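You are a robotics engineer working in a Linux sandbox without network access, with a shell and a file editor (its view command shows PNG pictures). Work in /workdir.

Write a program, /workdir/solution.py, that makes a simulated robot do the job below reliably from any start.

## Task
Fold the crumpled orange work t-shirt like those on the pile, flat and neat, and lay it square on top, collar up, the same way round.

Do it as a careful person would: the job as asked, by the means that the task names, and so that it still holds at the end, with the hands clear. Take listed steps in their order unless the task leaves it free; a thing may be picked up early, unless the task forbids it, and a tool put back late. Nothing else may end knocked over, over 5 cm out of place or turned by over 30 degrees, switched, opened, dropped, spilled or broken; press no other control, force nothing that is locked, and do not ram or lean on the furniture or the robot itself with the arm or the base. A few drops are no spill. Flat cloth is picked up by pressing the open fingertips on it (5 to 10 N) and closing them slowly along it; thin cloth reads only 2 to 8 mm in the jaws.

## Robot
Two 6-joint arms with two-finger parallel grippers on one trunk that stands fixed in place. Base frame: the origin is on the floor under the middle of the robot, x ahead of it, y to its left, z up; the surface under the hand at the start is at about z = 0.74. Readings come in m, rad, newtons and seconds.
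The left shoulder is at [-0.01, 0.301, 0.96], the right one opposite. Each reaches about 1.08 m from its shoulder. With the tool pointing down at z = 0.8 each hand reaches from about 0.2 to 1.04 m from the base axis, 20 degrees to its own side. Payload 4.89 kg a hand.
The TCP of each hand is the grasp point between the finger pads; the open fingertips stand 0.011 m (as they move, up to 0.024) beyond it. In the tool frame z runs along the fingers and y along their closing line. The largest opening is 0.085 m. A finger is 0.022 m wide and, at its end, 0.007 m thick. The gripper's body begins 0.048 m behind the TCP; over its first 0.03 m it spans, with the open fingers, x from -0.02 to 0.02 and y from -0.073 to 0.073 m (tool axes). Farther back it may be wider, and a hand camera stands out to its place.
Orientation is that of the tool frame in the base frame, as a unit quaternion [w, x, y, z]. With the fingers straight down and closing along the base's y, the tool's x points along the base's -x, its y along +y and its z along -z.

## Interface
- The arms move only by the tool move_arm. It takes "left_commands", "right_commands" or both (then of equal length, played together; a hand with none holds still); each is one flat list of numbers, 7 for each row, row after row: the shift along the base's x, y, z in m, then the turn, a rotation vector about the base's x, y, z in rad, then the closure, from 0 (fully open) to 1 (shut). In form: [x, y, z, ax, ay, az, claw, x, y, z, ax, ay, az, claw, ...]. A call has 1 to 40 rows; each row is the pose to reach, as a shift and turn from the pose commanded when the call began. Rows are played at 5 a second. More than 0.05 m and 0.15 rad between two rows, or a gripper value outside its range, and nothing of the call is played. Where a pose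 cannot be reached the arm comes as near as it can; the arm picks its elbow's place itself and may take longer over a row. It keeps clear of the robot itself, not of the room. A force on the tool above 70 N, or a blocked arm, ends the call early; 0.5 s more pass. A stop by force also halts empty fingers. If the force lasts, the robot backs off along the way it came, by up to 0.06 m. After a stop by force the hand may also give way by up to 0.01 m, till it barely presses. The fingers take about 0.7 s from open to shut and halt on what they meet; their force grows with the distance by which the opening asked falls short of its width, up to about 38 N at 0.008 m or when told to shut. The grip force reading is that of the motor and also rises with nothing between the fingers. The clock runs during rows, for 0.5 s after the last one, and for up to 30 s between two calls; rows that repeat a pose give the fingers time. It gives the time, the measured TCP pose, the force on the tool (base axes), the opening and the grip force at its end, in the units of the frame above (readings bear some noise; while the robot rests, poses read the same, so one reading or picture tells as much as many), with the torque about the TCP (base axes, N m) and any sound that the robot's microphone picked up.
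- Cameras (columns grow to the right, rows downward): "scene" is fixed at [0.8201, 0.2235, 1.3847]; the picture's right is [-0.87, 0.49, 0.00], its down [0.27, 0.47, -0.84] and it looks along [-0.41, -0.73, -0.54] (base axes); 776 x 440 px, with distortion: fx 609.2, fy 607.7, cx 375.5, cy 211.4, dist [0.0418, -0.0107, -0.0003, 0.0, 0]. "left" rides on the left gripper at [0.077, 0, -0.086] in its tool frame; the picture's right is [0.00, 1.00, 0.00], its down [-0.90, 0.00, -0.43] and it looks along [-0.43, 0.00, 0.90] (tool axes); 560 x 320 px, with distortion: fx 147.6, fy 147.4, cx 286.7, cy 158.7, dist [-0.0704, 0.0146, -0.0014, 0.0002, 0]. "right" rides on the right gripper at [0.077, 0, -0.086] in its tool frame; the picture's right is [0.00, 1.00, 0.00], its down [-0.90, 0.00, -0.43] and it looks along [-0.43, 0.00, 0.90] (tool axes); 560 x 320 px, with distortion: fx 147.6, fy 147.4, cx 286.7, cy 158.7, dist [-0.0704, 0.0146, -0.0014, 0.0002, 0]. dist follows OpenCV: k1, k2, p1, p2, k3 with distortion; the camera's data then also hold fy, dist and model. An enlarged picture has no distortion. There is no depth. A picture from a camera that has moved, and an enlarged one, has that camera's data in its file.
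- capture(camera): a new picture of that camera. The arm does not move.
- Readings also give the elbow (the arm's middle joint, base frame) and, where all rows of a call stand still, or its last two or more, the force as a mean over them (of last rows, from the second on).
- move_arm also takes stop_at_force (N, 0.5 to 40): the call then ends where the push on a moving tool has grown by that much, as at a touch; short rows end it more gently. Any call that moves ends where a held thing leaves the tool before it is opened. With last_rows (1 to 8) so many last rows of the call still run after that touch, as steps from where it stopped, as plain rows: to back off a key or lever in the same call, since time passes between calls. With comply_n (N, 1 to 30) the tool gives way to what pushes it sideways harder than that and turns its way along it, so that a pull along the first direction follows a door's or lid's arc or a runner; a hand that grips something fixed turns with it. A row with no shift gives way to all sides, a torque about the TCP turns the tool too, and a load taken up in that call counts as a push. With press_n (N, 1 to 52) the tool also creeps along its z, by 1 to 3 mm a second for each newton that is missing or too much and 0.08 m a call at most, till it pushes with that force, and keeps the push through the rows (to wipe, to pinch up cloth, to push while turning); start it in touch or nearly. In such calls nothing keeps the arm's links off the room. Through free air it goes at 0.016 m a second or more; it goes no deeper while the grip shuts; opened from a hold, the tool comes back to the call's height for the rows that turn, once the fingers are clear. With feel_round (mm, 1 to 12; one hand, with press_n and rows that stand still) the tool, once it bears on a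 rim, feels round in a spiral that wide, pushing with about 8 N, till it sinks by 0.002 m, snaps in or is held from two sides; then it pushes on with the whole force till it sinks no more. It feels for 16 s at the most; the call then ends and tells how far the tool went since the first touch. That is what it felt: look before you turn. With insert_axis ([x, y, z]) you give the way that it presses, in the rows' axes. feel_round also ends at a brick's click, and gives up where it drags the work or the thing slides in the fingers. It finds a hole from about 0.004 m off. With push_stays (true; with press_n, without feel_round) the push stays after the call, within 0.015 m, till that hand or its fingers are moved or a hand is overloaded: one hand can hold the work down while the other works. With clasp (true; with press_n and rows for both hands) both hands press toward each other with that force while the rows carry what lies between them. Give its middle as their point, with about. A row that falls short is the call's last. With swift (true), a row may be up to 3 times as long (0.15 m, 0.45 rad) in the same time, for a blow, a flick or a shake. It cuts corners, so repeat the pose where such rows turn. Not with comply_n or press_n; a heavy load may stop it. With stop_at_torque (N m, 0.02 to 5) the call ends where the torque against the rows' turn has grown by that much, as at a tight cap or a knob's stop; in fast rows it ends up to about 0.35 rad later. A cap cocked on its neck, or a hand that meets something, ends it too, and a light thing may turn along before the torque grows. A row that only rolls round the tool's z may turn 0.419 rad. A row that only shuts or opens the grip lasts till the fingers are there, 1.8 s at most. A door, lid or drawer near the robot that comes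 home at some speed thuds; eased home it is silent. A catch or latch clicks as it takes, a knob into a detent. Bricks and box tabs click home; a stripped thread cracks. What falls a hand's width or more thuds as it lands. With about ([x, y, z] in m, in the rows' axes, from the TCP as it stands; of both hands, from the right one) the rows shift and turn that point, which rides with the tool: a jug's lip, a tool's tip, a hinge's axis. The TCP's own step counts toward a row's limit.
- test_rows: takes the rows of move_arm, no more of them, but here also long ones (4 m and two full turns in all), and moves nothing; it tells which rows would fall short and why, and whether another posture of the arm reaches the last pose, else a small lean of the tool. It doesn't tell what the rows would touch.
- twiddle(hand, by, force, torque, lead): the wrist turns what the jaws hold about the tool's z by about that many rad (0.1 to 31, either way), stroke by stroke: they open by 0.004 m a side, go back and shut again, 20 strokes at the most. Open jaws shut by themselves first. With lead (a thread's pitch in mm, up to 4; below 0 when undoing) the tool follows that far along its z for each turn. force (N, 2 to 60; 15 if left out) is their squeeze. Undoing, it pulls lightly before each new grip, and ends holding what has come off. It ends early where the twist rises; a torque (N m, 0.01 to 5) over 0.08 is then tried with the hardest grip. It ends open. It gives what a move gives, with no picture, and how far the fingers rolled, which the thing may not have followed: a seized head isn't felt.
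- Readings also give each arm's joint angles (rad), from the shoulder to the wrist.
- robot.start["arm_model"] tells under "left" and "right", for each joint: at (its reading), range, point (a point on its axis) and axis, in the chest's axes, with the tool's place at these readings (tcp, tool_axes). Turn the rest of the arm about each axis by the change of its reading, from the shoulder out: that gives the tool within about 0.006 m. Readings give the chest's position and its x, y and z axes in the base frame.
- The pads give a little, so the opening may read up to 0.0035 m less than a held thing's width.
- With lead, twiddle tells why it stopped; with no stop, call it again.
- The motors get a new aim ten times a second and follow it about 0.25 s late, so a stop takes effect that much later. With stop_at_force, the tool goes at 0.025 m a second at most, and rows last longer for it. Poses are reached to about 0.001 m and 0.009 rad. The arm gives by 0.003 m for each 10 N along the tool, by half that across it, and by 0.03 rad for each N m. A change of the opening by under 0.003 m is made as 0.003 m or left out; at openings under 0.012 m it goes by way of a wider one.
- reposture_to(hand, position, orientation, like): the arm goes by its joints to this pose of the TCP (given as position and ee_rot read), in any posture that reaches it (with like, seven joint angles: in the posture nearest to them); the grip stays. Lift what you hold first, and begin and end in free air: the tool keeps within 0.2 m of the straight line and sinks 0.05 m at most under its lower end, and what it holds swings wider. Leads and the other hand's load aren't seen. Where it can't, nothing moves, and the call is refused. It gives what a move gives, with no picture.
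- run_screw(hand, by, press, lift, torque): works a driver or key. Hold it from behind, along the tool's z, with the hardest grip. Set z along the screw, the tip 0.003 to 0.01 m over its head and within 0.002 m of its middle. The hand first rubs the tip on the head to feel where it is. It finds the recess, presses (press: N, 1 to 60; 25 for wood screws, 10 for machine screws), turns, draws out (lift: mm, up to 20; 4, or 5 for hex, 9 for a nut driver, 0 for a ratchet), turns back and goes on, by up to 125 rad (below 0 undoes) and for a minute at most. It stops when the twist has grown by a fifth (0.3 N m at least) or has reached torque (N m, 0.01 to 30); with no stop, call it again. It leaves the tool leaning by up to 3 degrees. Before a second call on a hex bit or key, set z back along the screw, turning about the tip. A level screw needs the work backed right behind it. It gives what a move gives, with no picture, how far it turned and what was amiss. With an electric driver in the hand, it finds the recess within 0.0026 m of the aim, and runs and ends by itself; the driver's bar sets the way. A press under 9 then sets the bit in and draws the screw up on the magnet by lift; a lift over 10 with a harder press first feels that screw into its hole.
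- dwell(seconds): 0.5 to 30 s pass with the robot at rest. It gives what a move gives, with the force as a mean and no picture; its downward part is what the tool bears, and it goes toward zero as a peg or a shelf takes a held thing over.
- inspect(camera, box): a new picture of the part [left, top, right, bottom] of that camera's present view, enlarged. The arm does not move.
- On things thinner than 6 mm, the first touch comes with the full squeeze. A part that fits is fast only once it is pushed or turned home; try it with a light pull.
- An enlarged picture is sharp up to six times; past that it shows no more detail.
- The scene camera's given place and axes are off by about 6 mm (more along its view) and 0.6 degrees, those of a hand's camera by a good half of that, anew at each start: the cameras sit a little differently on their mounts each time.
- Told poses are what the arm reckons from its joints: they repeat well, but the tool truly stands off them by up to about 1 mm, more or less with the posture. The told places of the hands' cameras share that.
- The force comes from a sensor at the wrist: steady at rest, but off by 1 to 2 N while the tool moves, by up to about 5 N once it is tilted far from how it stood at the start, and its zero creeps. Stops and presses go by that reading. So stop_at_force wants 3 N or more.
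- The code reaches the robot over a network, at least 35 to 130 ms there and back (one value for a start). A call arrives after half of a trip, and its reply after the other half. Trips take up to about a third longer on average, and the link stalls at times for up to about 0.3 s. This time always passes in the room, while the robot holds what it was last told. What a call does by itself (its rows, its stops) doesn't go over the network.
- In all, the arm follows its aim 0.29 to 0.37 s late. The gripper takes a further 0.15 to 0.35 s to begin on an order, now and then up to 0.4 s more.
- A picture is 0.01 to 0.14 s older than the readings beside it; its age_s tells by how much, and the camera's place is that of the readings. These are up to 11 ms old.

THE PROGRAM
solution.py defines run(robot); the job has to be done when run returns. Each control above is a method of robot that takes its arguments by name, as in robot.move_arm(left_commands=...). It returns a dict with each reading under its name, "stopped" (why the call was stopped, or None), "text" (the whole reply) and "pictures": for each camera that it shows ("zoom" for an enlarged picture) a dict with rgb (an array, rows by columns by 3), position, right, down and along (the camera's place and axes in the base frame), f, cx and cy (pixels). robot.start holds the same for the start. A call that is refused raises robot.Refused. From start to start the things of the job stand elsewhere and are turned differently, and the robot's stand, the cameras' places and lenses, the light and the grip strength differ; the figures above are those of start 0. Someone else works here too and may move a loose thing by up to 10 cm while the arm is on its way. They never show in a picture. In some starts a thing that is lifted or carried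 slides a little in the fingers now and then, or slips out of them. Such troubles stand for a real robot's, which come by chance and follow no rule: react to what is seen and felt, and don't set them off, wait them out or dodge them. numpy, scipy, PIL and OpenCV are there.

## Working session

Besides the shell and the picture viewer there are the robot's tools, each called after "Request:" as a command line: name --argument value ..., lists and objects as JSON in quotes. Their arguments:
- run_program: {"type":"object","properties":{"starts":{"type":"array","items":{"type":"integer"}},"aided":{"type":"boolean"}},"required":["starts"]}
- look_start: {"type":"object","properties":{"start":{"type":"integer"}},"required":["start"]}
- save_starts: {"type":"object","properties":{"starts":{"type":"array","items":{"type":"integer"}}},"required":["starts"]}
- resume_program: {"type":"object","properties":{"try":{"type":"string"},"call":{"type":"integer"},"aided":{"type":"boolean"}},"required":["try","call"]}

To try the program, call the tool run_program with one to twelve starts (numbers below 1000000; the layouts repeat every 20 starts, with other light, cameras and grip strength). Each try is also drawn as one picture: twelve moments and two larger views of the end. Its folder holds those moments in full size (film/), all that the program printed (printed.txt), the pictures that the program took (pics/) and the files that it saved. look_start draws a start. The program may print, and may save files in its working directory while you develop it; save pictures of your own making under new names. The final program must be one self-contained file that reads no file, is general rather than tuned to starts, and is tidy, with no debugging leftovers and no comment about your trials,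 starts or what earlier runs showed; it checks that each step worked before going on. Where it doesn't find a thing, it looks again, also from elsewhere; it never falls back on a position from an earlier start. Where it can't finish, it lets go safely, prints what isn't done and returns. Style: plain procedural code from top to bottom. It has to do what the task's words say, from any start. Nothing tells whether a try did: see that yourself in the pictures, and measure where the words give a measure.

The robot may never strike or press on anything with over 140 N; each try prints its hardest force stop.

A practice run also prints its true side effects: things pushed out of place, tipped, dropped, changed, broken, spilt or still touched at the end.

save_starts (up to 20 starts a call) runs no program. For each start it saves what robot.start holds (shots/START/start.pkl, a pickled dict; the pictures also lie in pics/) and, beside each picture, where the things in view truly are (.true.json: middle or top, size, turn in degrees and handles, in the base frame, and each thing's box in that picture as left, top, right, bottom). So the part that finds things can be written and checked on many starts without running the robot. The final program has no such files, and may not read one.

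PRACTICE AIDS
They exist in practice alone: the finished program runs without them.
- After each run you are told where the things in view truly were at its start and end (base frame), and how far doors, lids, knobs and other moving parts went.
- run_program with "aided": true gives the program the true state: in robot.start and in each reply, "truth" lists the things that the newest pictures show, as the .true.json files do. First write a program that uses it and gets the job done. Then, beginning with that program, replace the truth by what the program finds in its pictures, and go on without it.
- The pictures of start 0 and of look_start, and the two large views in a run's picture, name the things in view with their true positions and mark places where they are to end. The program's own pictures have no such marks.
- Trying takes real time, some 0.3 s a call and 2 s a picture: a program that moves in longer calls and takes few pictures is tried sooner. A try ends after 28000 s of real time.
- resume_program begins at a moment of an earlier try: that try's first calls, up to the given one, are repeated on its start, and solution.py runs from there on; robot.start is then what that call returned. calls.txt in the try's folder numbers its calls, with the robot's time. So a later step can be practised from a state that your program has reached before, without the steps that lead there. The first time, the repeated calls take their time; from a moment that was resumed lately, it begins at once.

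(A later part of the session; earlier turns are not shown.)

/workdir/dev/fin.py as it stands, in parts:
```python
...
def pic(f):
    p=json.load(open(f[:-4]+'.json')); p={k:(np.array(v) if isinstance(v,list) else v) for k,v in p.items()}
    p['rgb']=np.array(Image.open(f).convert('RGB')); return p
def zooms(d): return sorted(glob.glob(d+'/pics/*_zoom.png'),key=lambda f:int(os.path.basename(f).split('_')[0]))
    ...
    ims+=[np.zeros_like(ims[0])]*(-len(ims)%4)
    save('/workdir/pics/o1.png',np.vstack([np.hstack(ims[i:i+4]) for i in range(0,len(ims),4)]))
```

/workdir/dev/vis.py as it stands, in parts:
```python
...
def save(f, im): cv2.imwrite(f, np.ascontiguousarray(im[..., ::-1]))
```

View /workdir/pics/h2a.png

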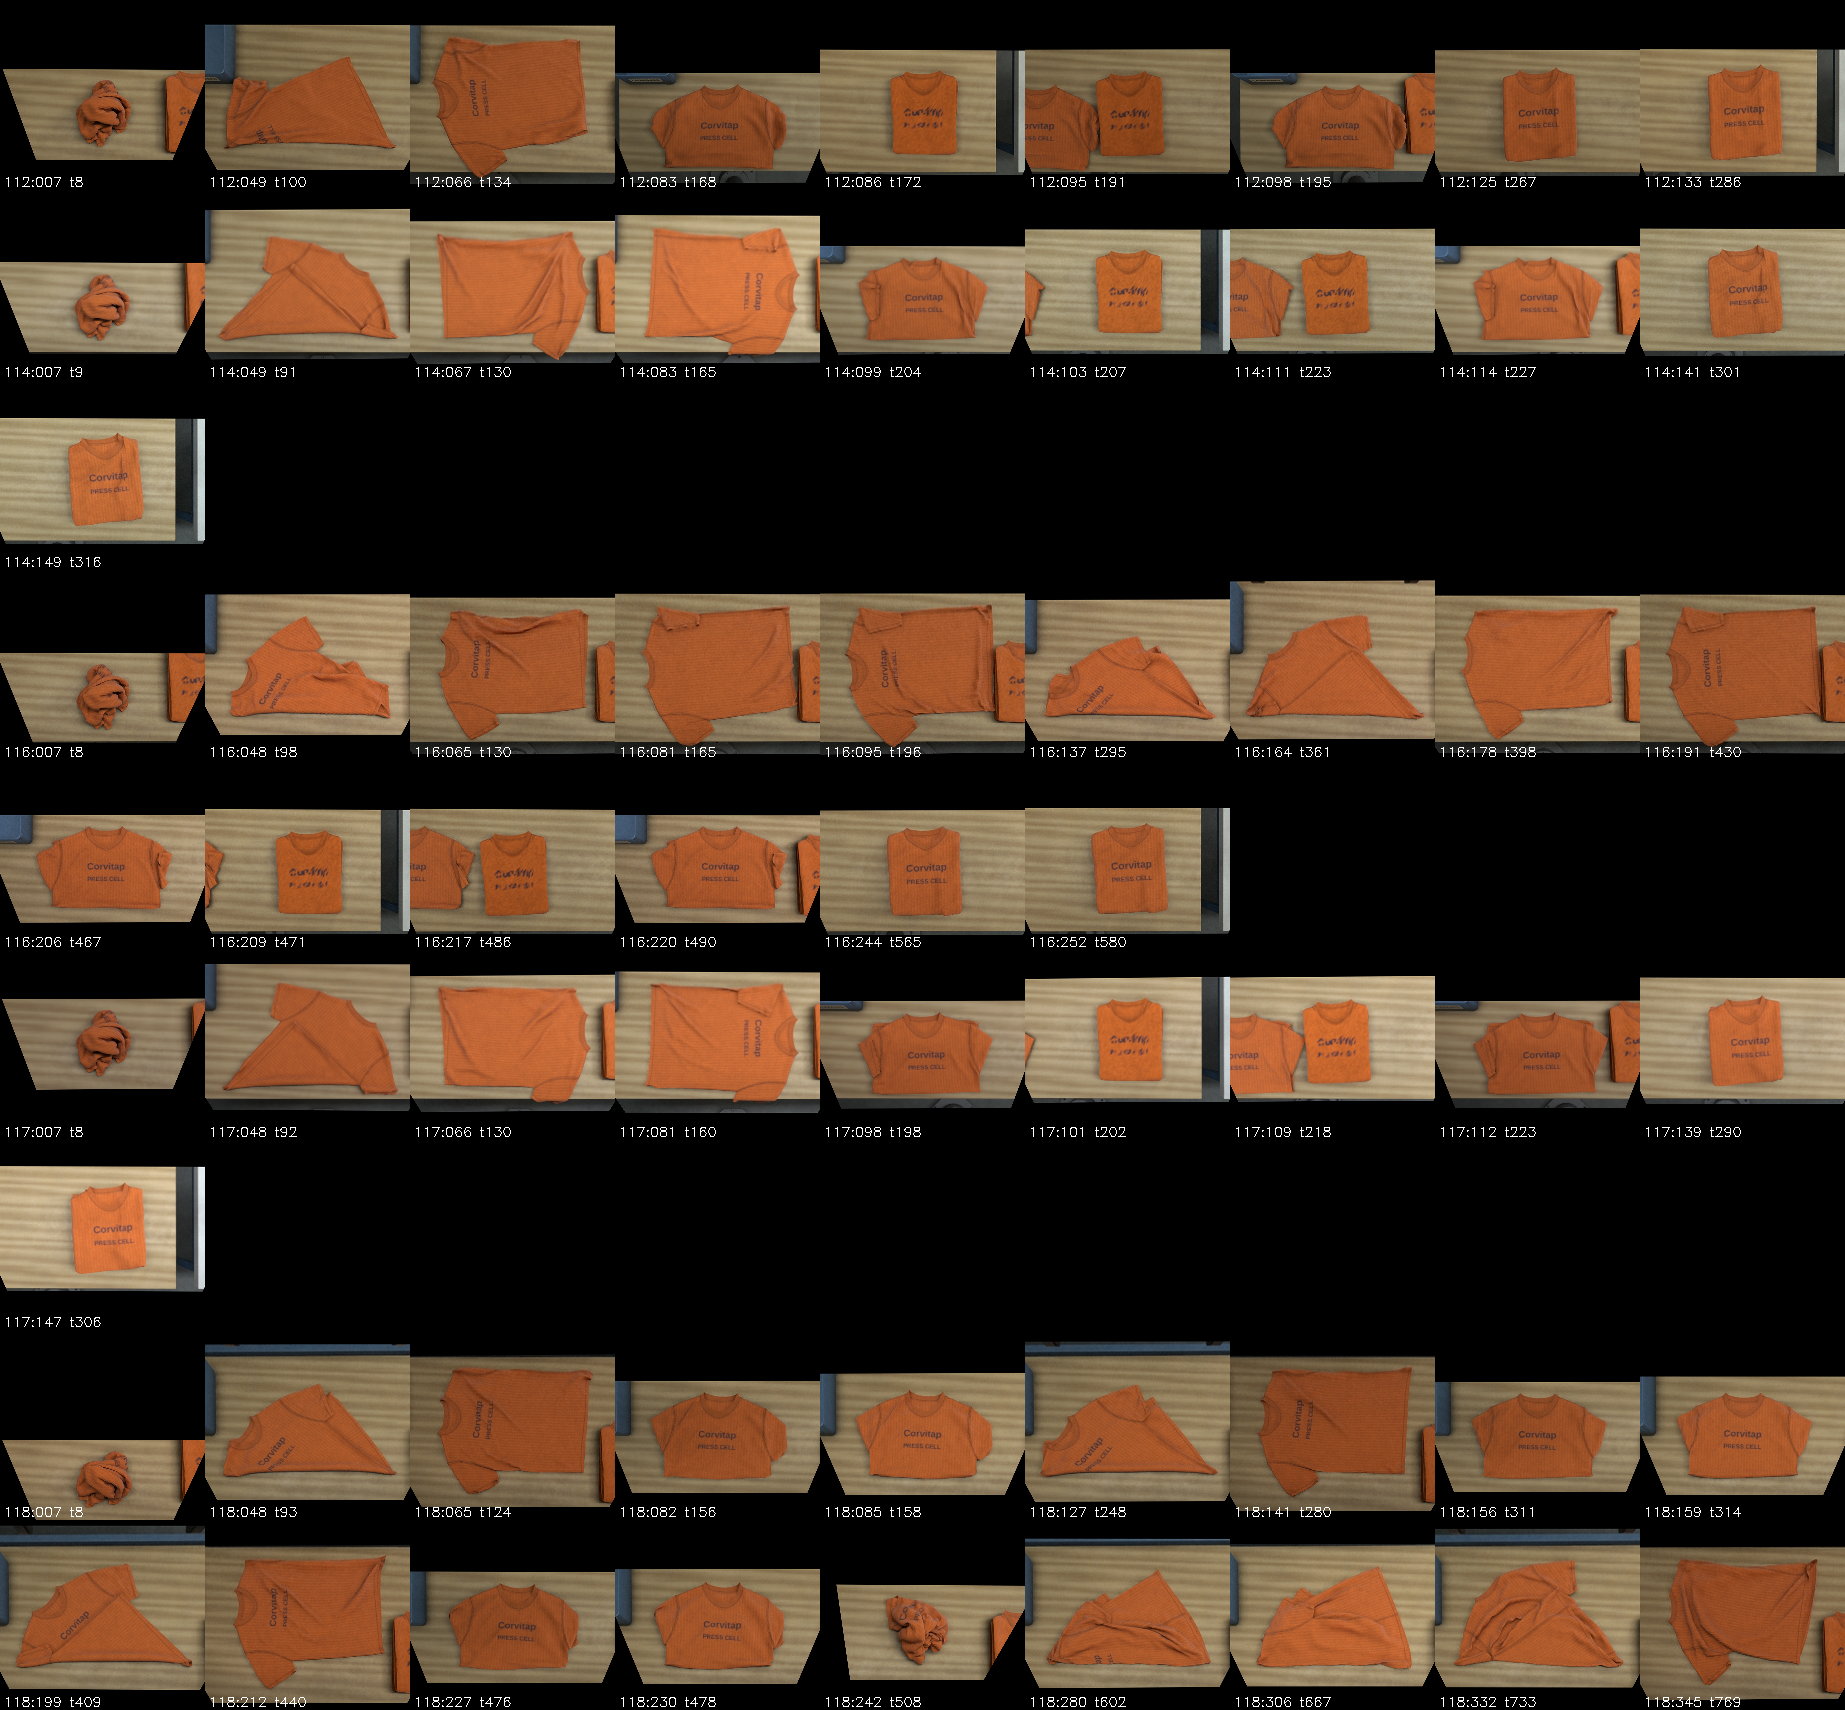

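View /workdir/pics/h2b.png

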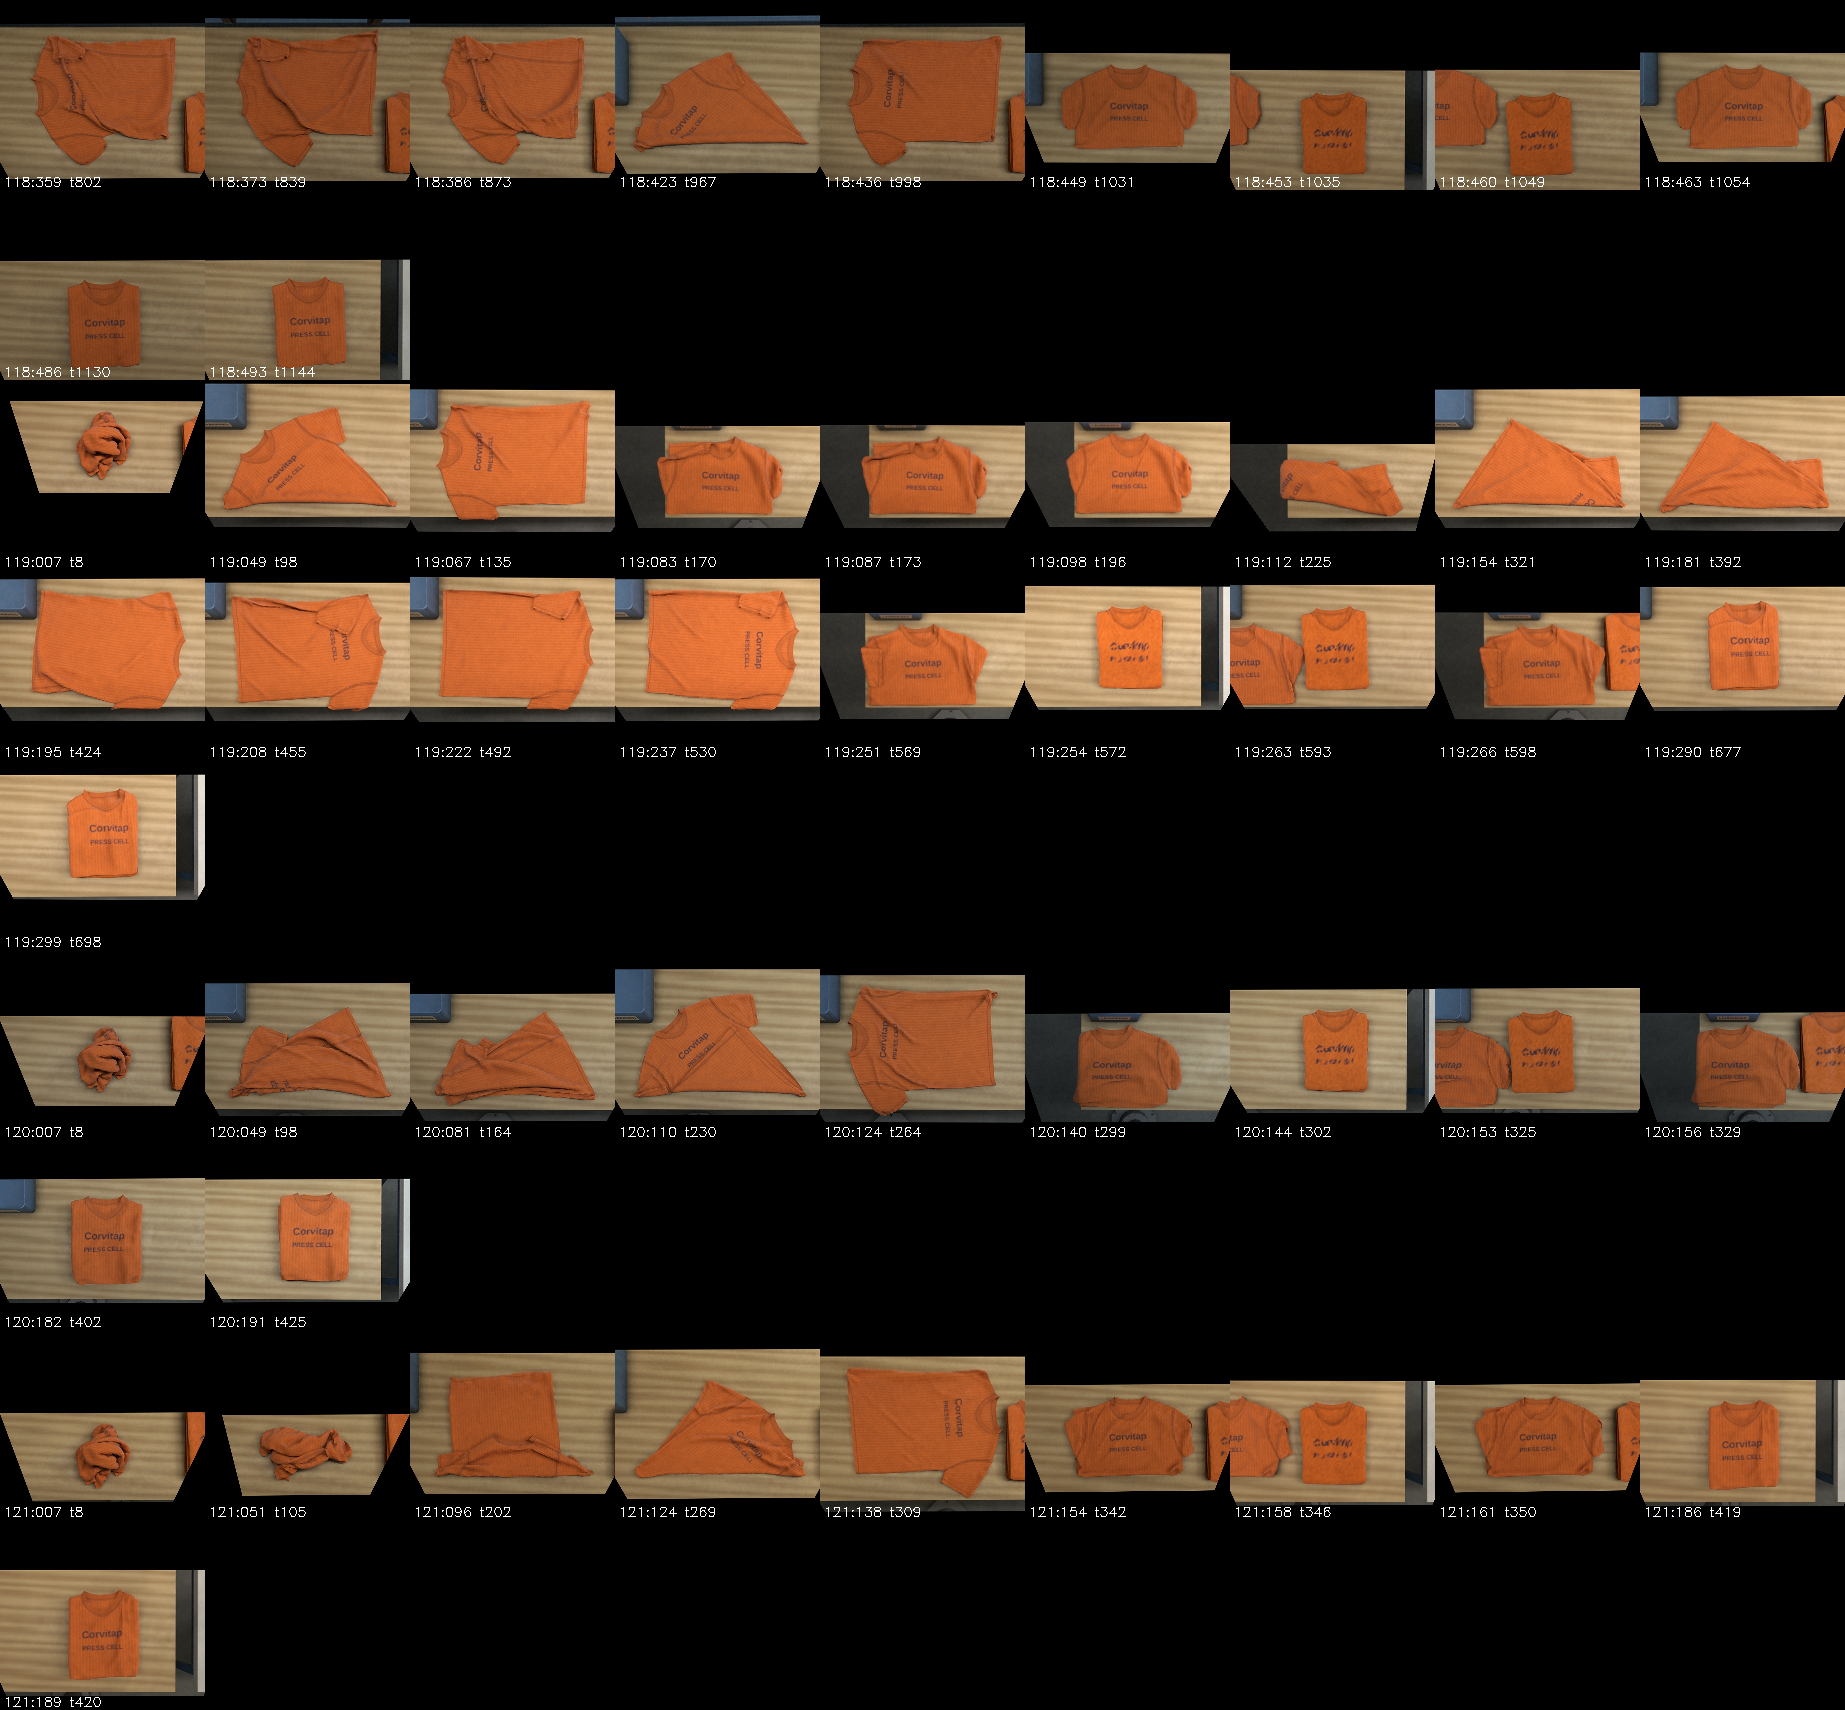

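```bash
cd /workdir/dev; cat fin.py | head -40; python3 - <<'E'
from fin import *
import glob
ims=[]
for s in (114,119,121):
    d=f'/workdir/runs/024_start{s}'
    z=zooms(d)
    row=[]
    for f in (z[-4] if s!=121 else z[-4], z[-2], z[-1]):
        p=pic(f); im=p['rgb']
        im=cv2.resize(im,(600,int(600*im.shape[0]/im.shape[1])),interpolation=cv2.INTER_CUBIC)
        pad=np.zeros((620,600,3),np.uint8); pad[:min(620,im.shape[0])]=im[:620]
        cv2.putText(pad,f"{s} {os.path.basename(f)}",(5,20),0,0.6,(255,255,255),2)
        row.append(pad)
    ims.append(np.hstack(row))
save('/workdir/pics/o1.png',np.vstack(ims))
E
for s in 113 115 118 119 121; do echo == $s; grep -v -E "s (move_arm|capture|inspect|test_rows|dwell)$" /workdir/runs/024_start$s/calls.txt | head; done
```

```text
"""fin.py run : last look at the packet before the push back, and the last picture of the try"""
import sys,glob,os,json
from vis import *
from PIL import Image
def pic(f):
    p=json.load(open(f[:-4]+'.json')); p={k:(np.array(v) if isinstance(v,list) else v) for k,v in p.items()}
    p['rgb']=np.array(Image.open(f).convert('RGB')); return p
def zooms(d): return sorted(glob.glob(d+'/pics/*_zoom.png'),key=lambda f:int(os.path.basename(f).split('_')[0]))
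if __name__=='__main__':
    ims=[]
    for d in sorted(glob.glob(f'/workdir/runs/{sys.argv[1]}_*')):
        p=pic(zooms(d)[-1]); o=ortho(p,z=0.79,res=0.004,grid=False).astype(float); m=(o[...,0]>1.7*o[...,1])&(o[...,0]>50); r,c=np.nonzero(m)
        cx,cy=1.3-np.median(r)*.004,1.3-np.median(c)*.004; res=0.0009
        im=ortho(p,z=0.79,x0=cx-res*260,x1=cx+res*261,y0=cy-res*220,y1=cy+res*221,res=res,grid=False)[:520,:440].copy()
        cv2.putText(im,d.split('start')[1],(4,512),0,0.8,(255,255,255),2); ims.append(im)
    ims+=[np.zeros_like(ims[0])]*(-len(ims)%4)
    save('/workdir/pics/o1.png',np.vstack([np.hstack(ims[i:i+4]) for i in range(0,len(ims),4)]))
== 113
== 115
== 118
== 119
== 121
```

View /workdir/pics/o1.png

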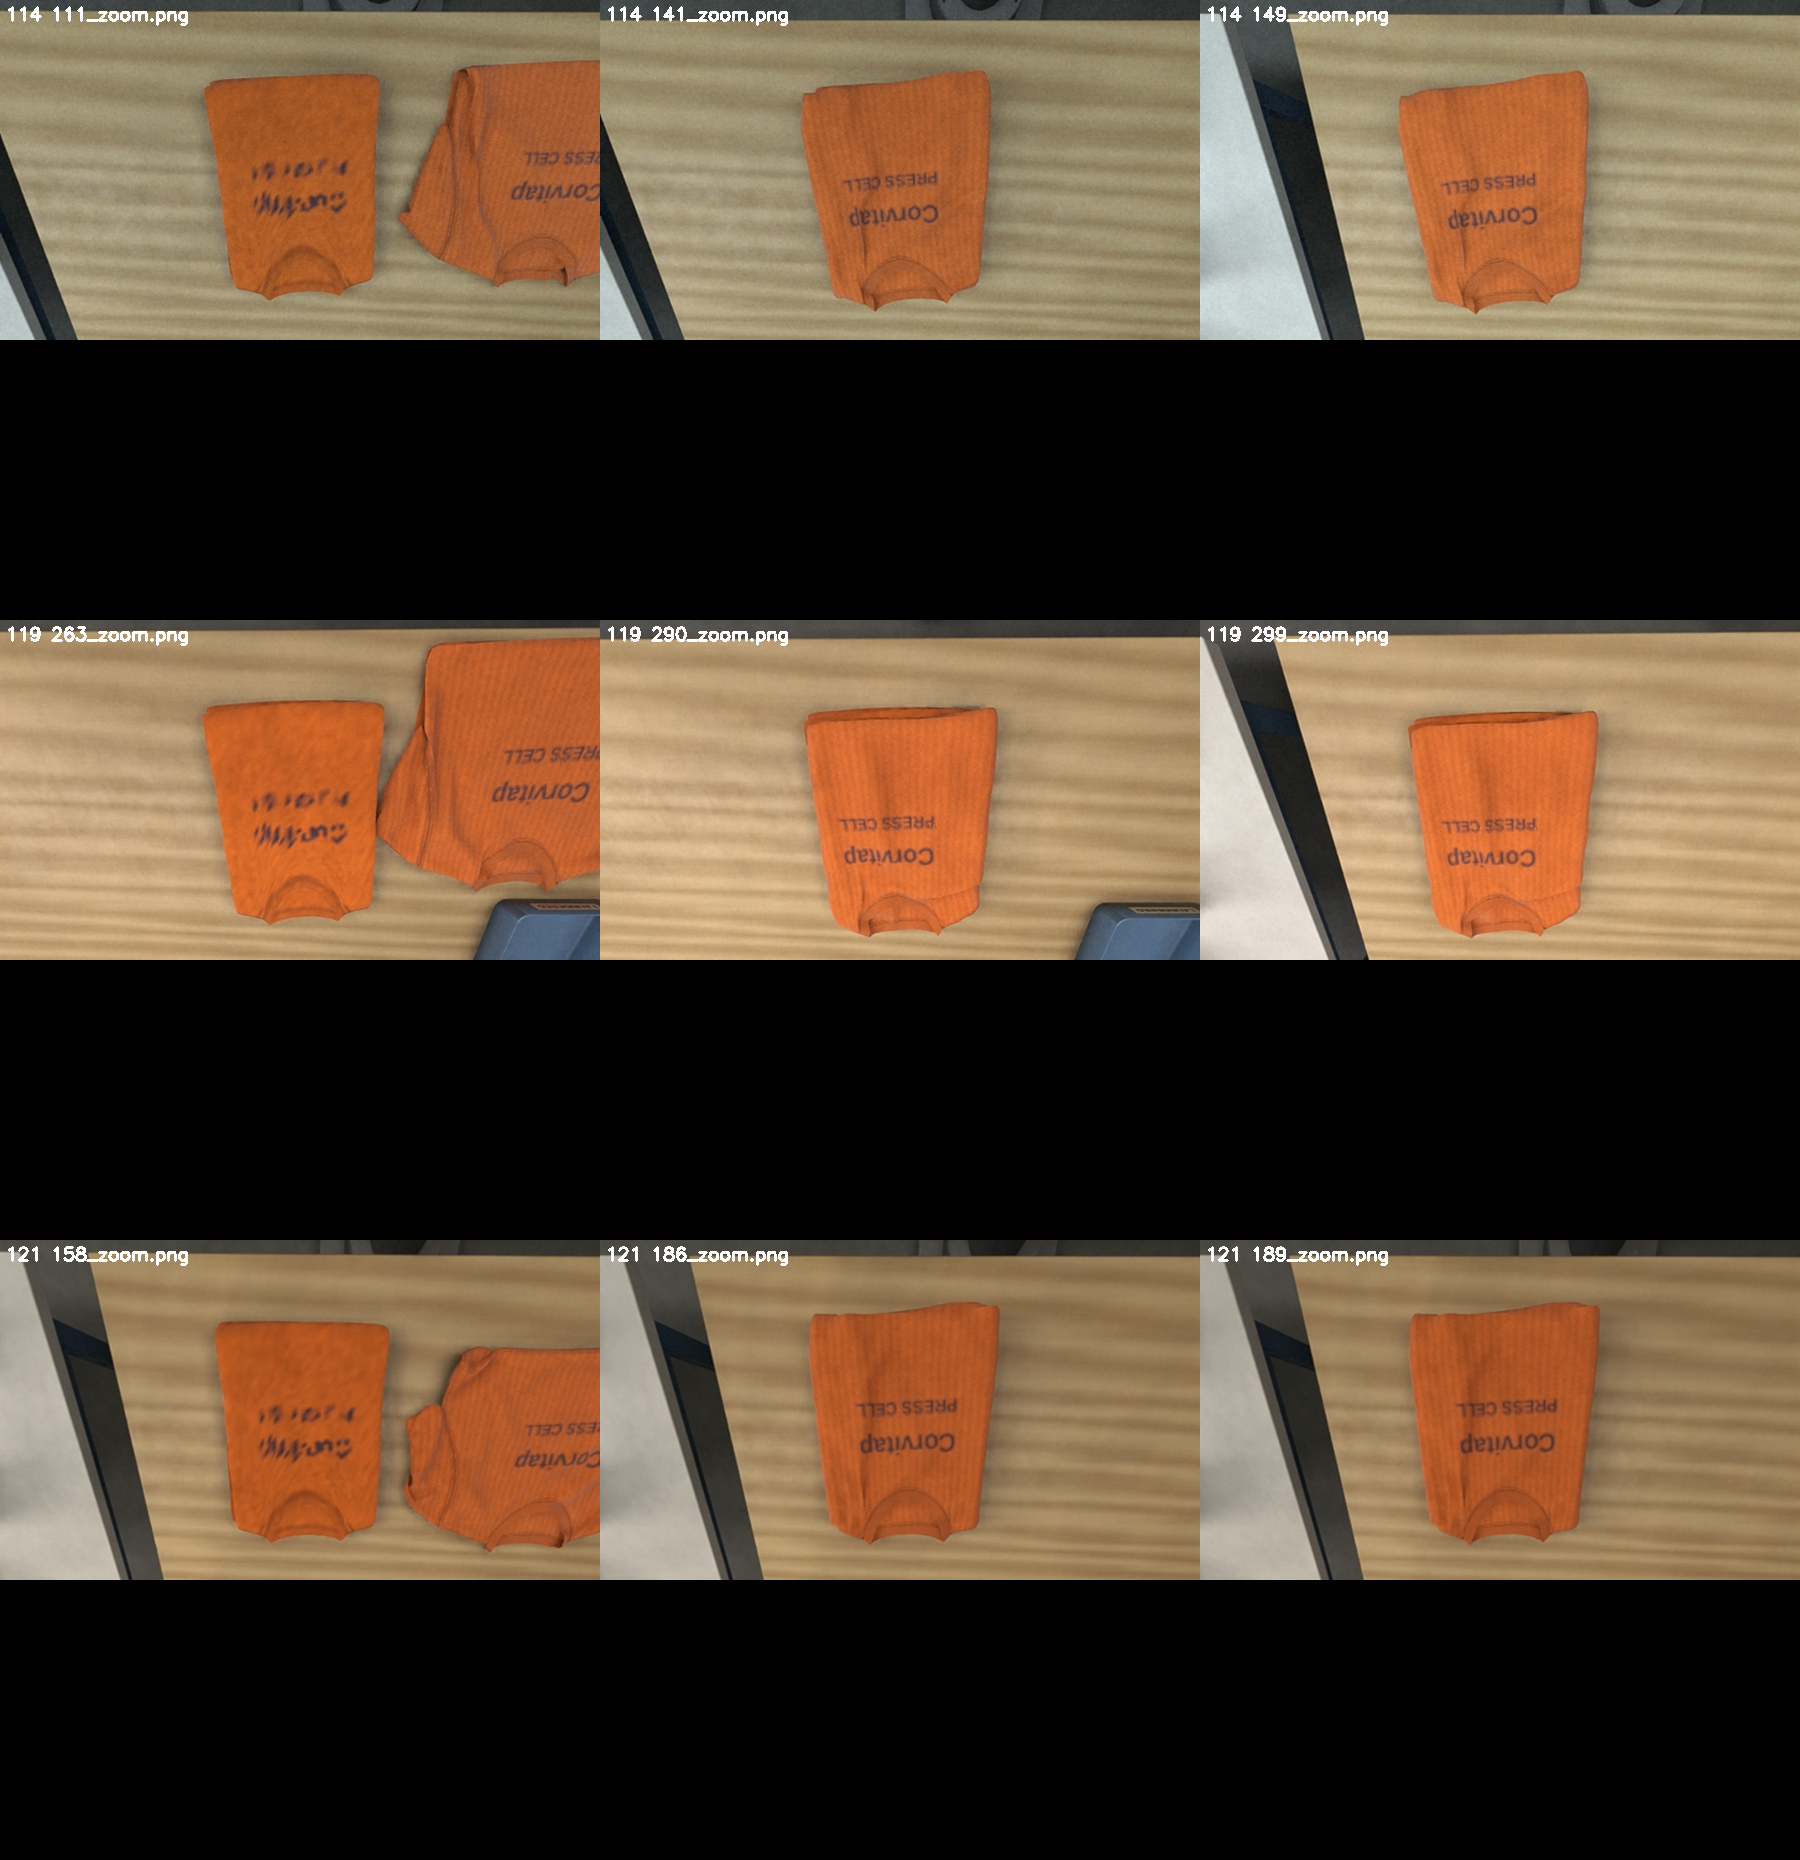

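View /workdir/runs/024_start121/film.png

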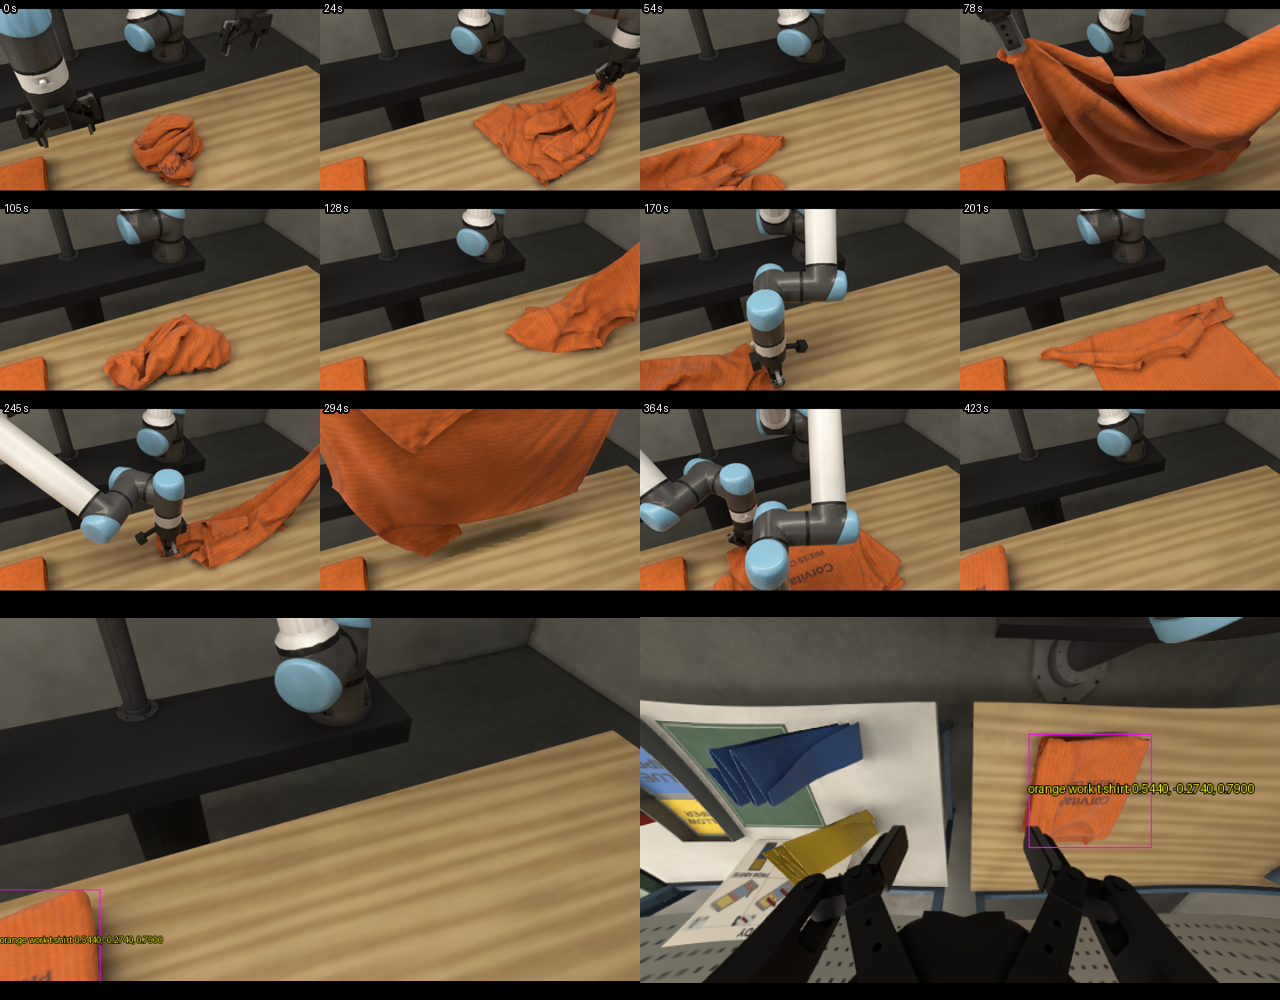

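```bash
cd /workdir; cmp solution.py runs/024_start121/solution.py && echo "same file as was run"; grep -n -i -E "open\(|\.save|imwrite|pickle|truth|DEV|start [0-9]|trial|TODO|debug" solution.py; grep -n -E "^(import|from) |print\(" solution.py; sed -n 1,12p solution.py; sed -n '/^def run/,$p' solution.py
```

```text
same file as was run
2:import re
4:import cv2
5:import numpy as np
6:from scipy.spatial import cKDTree
7:from scipy.spatial.transform import Rotation
1045:    print("Not done: " + "; ".join(amiss) + "." if amiss else "The shirt lies folded on the pile.")
"""Spreads a crumpled t-shirt, folds it and lays it on the pile."""
import re

import cv2
import numpy as np
from scipy.spatial import cKDTree
from scipy.spatial.transform import Rotation

HANDS = ("left", "right")
SIDE = {"left": 1, "right": -1}
OTHER = {"left": "right", "right": "left"}
ARM_BASE = {"left": np.array([0.06, 0.42]), "right": np.array([0.06, -0.42])}
def run(robot):
    begin(robot)
    try:
        amiss = fold_shirt() if survey() else ["the pile was not found"]
    except robot.Refused as refusal:
        amiss = [f"a move was refused ({refusal})"]
        for h in HANDS:
            adopt_pose(h)
    set_down()
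    go({h: parked(h) for h in HANDS})
    print("Not done: " + "; ".join(amiss) + "." if amiss else "The shirt lies folded on the pile.")
```

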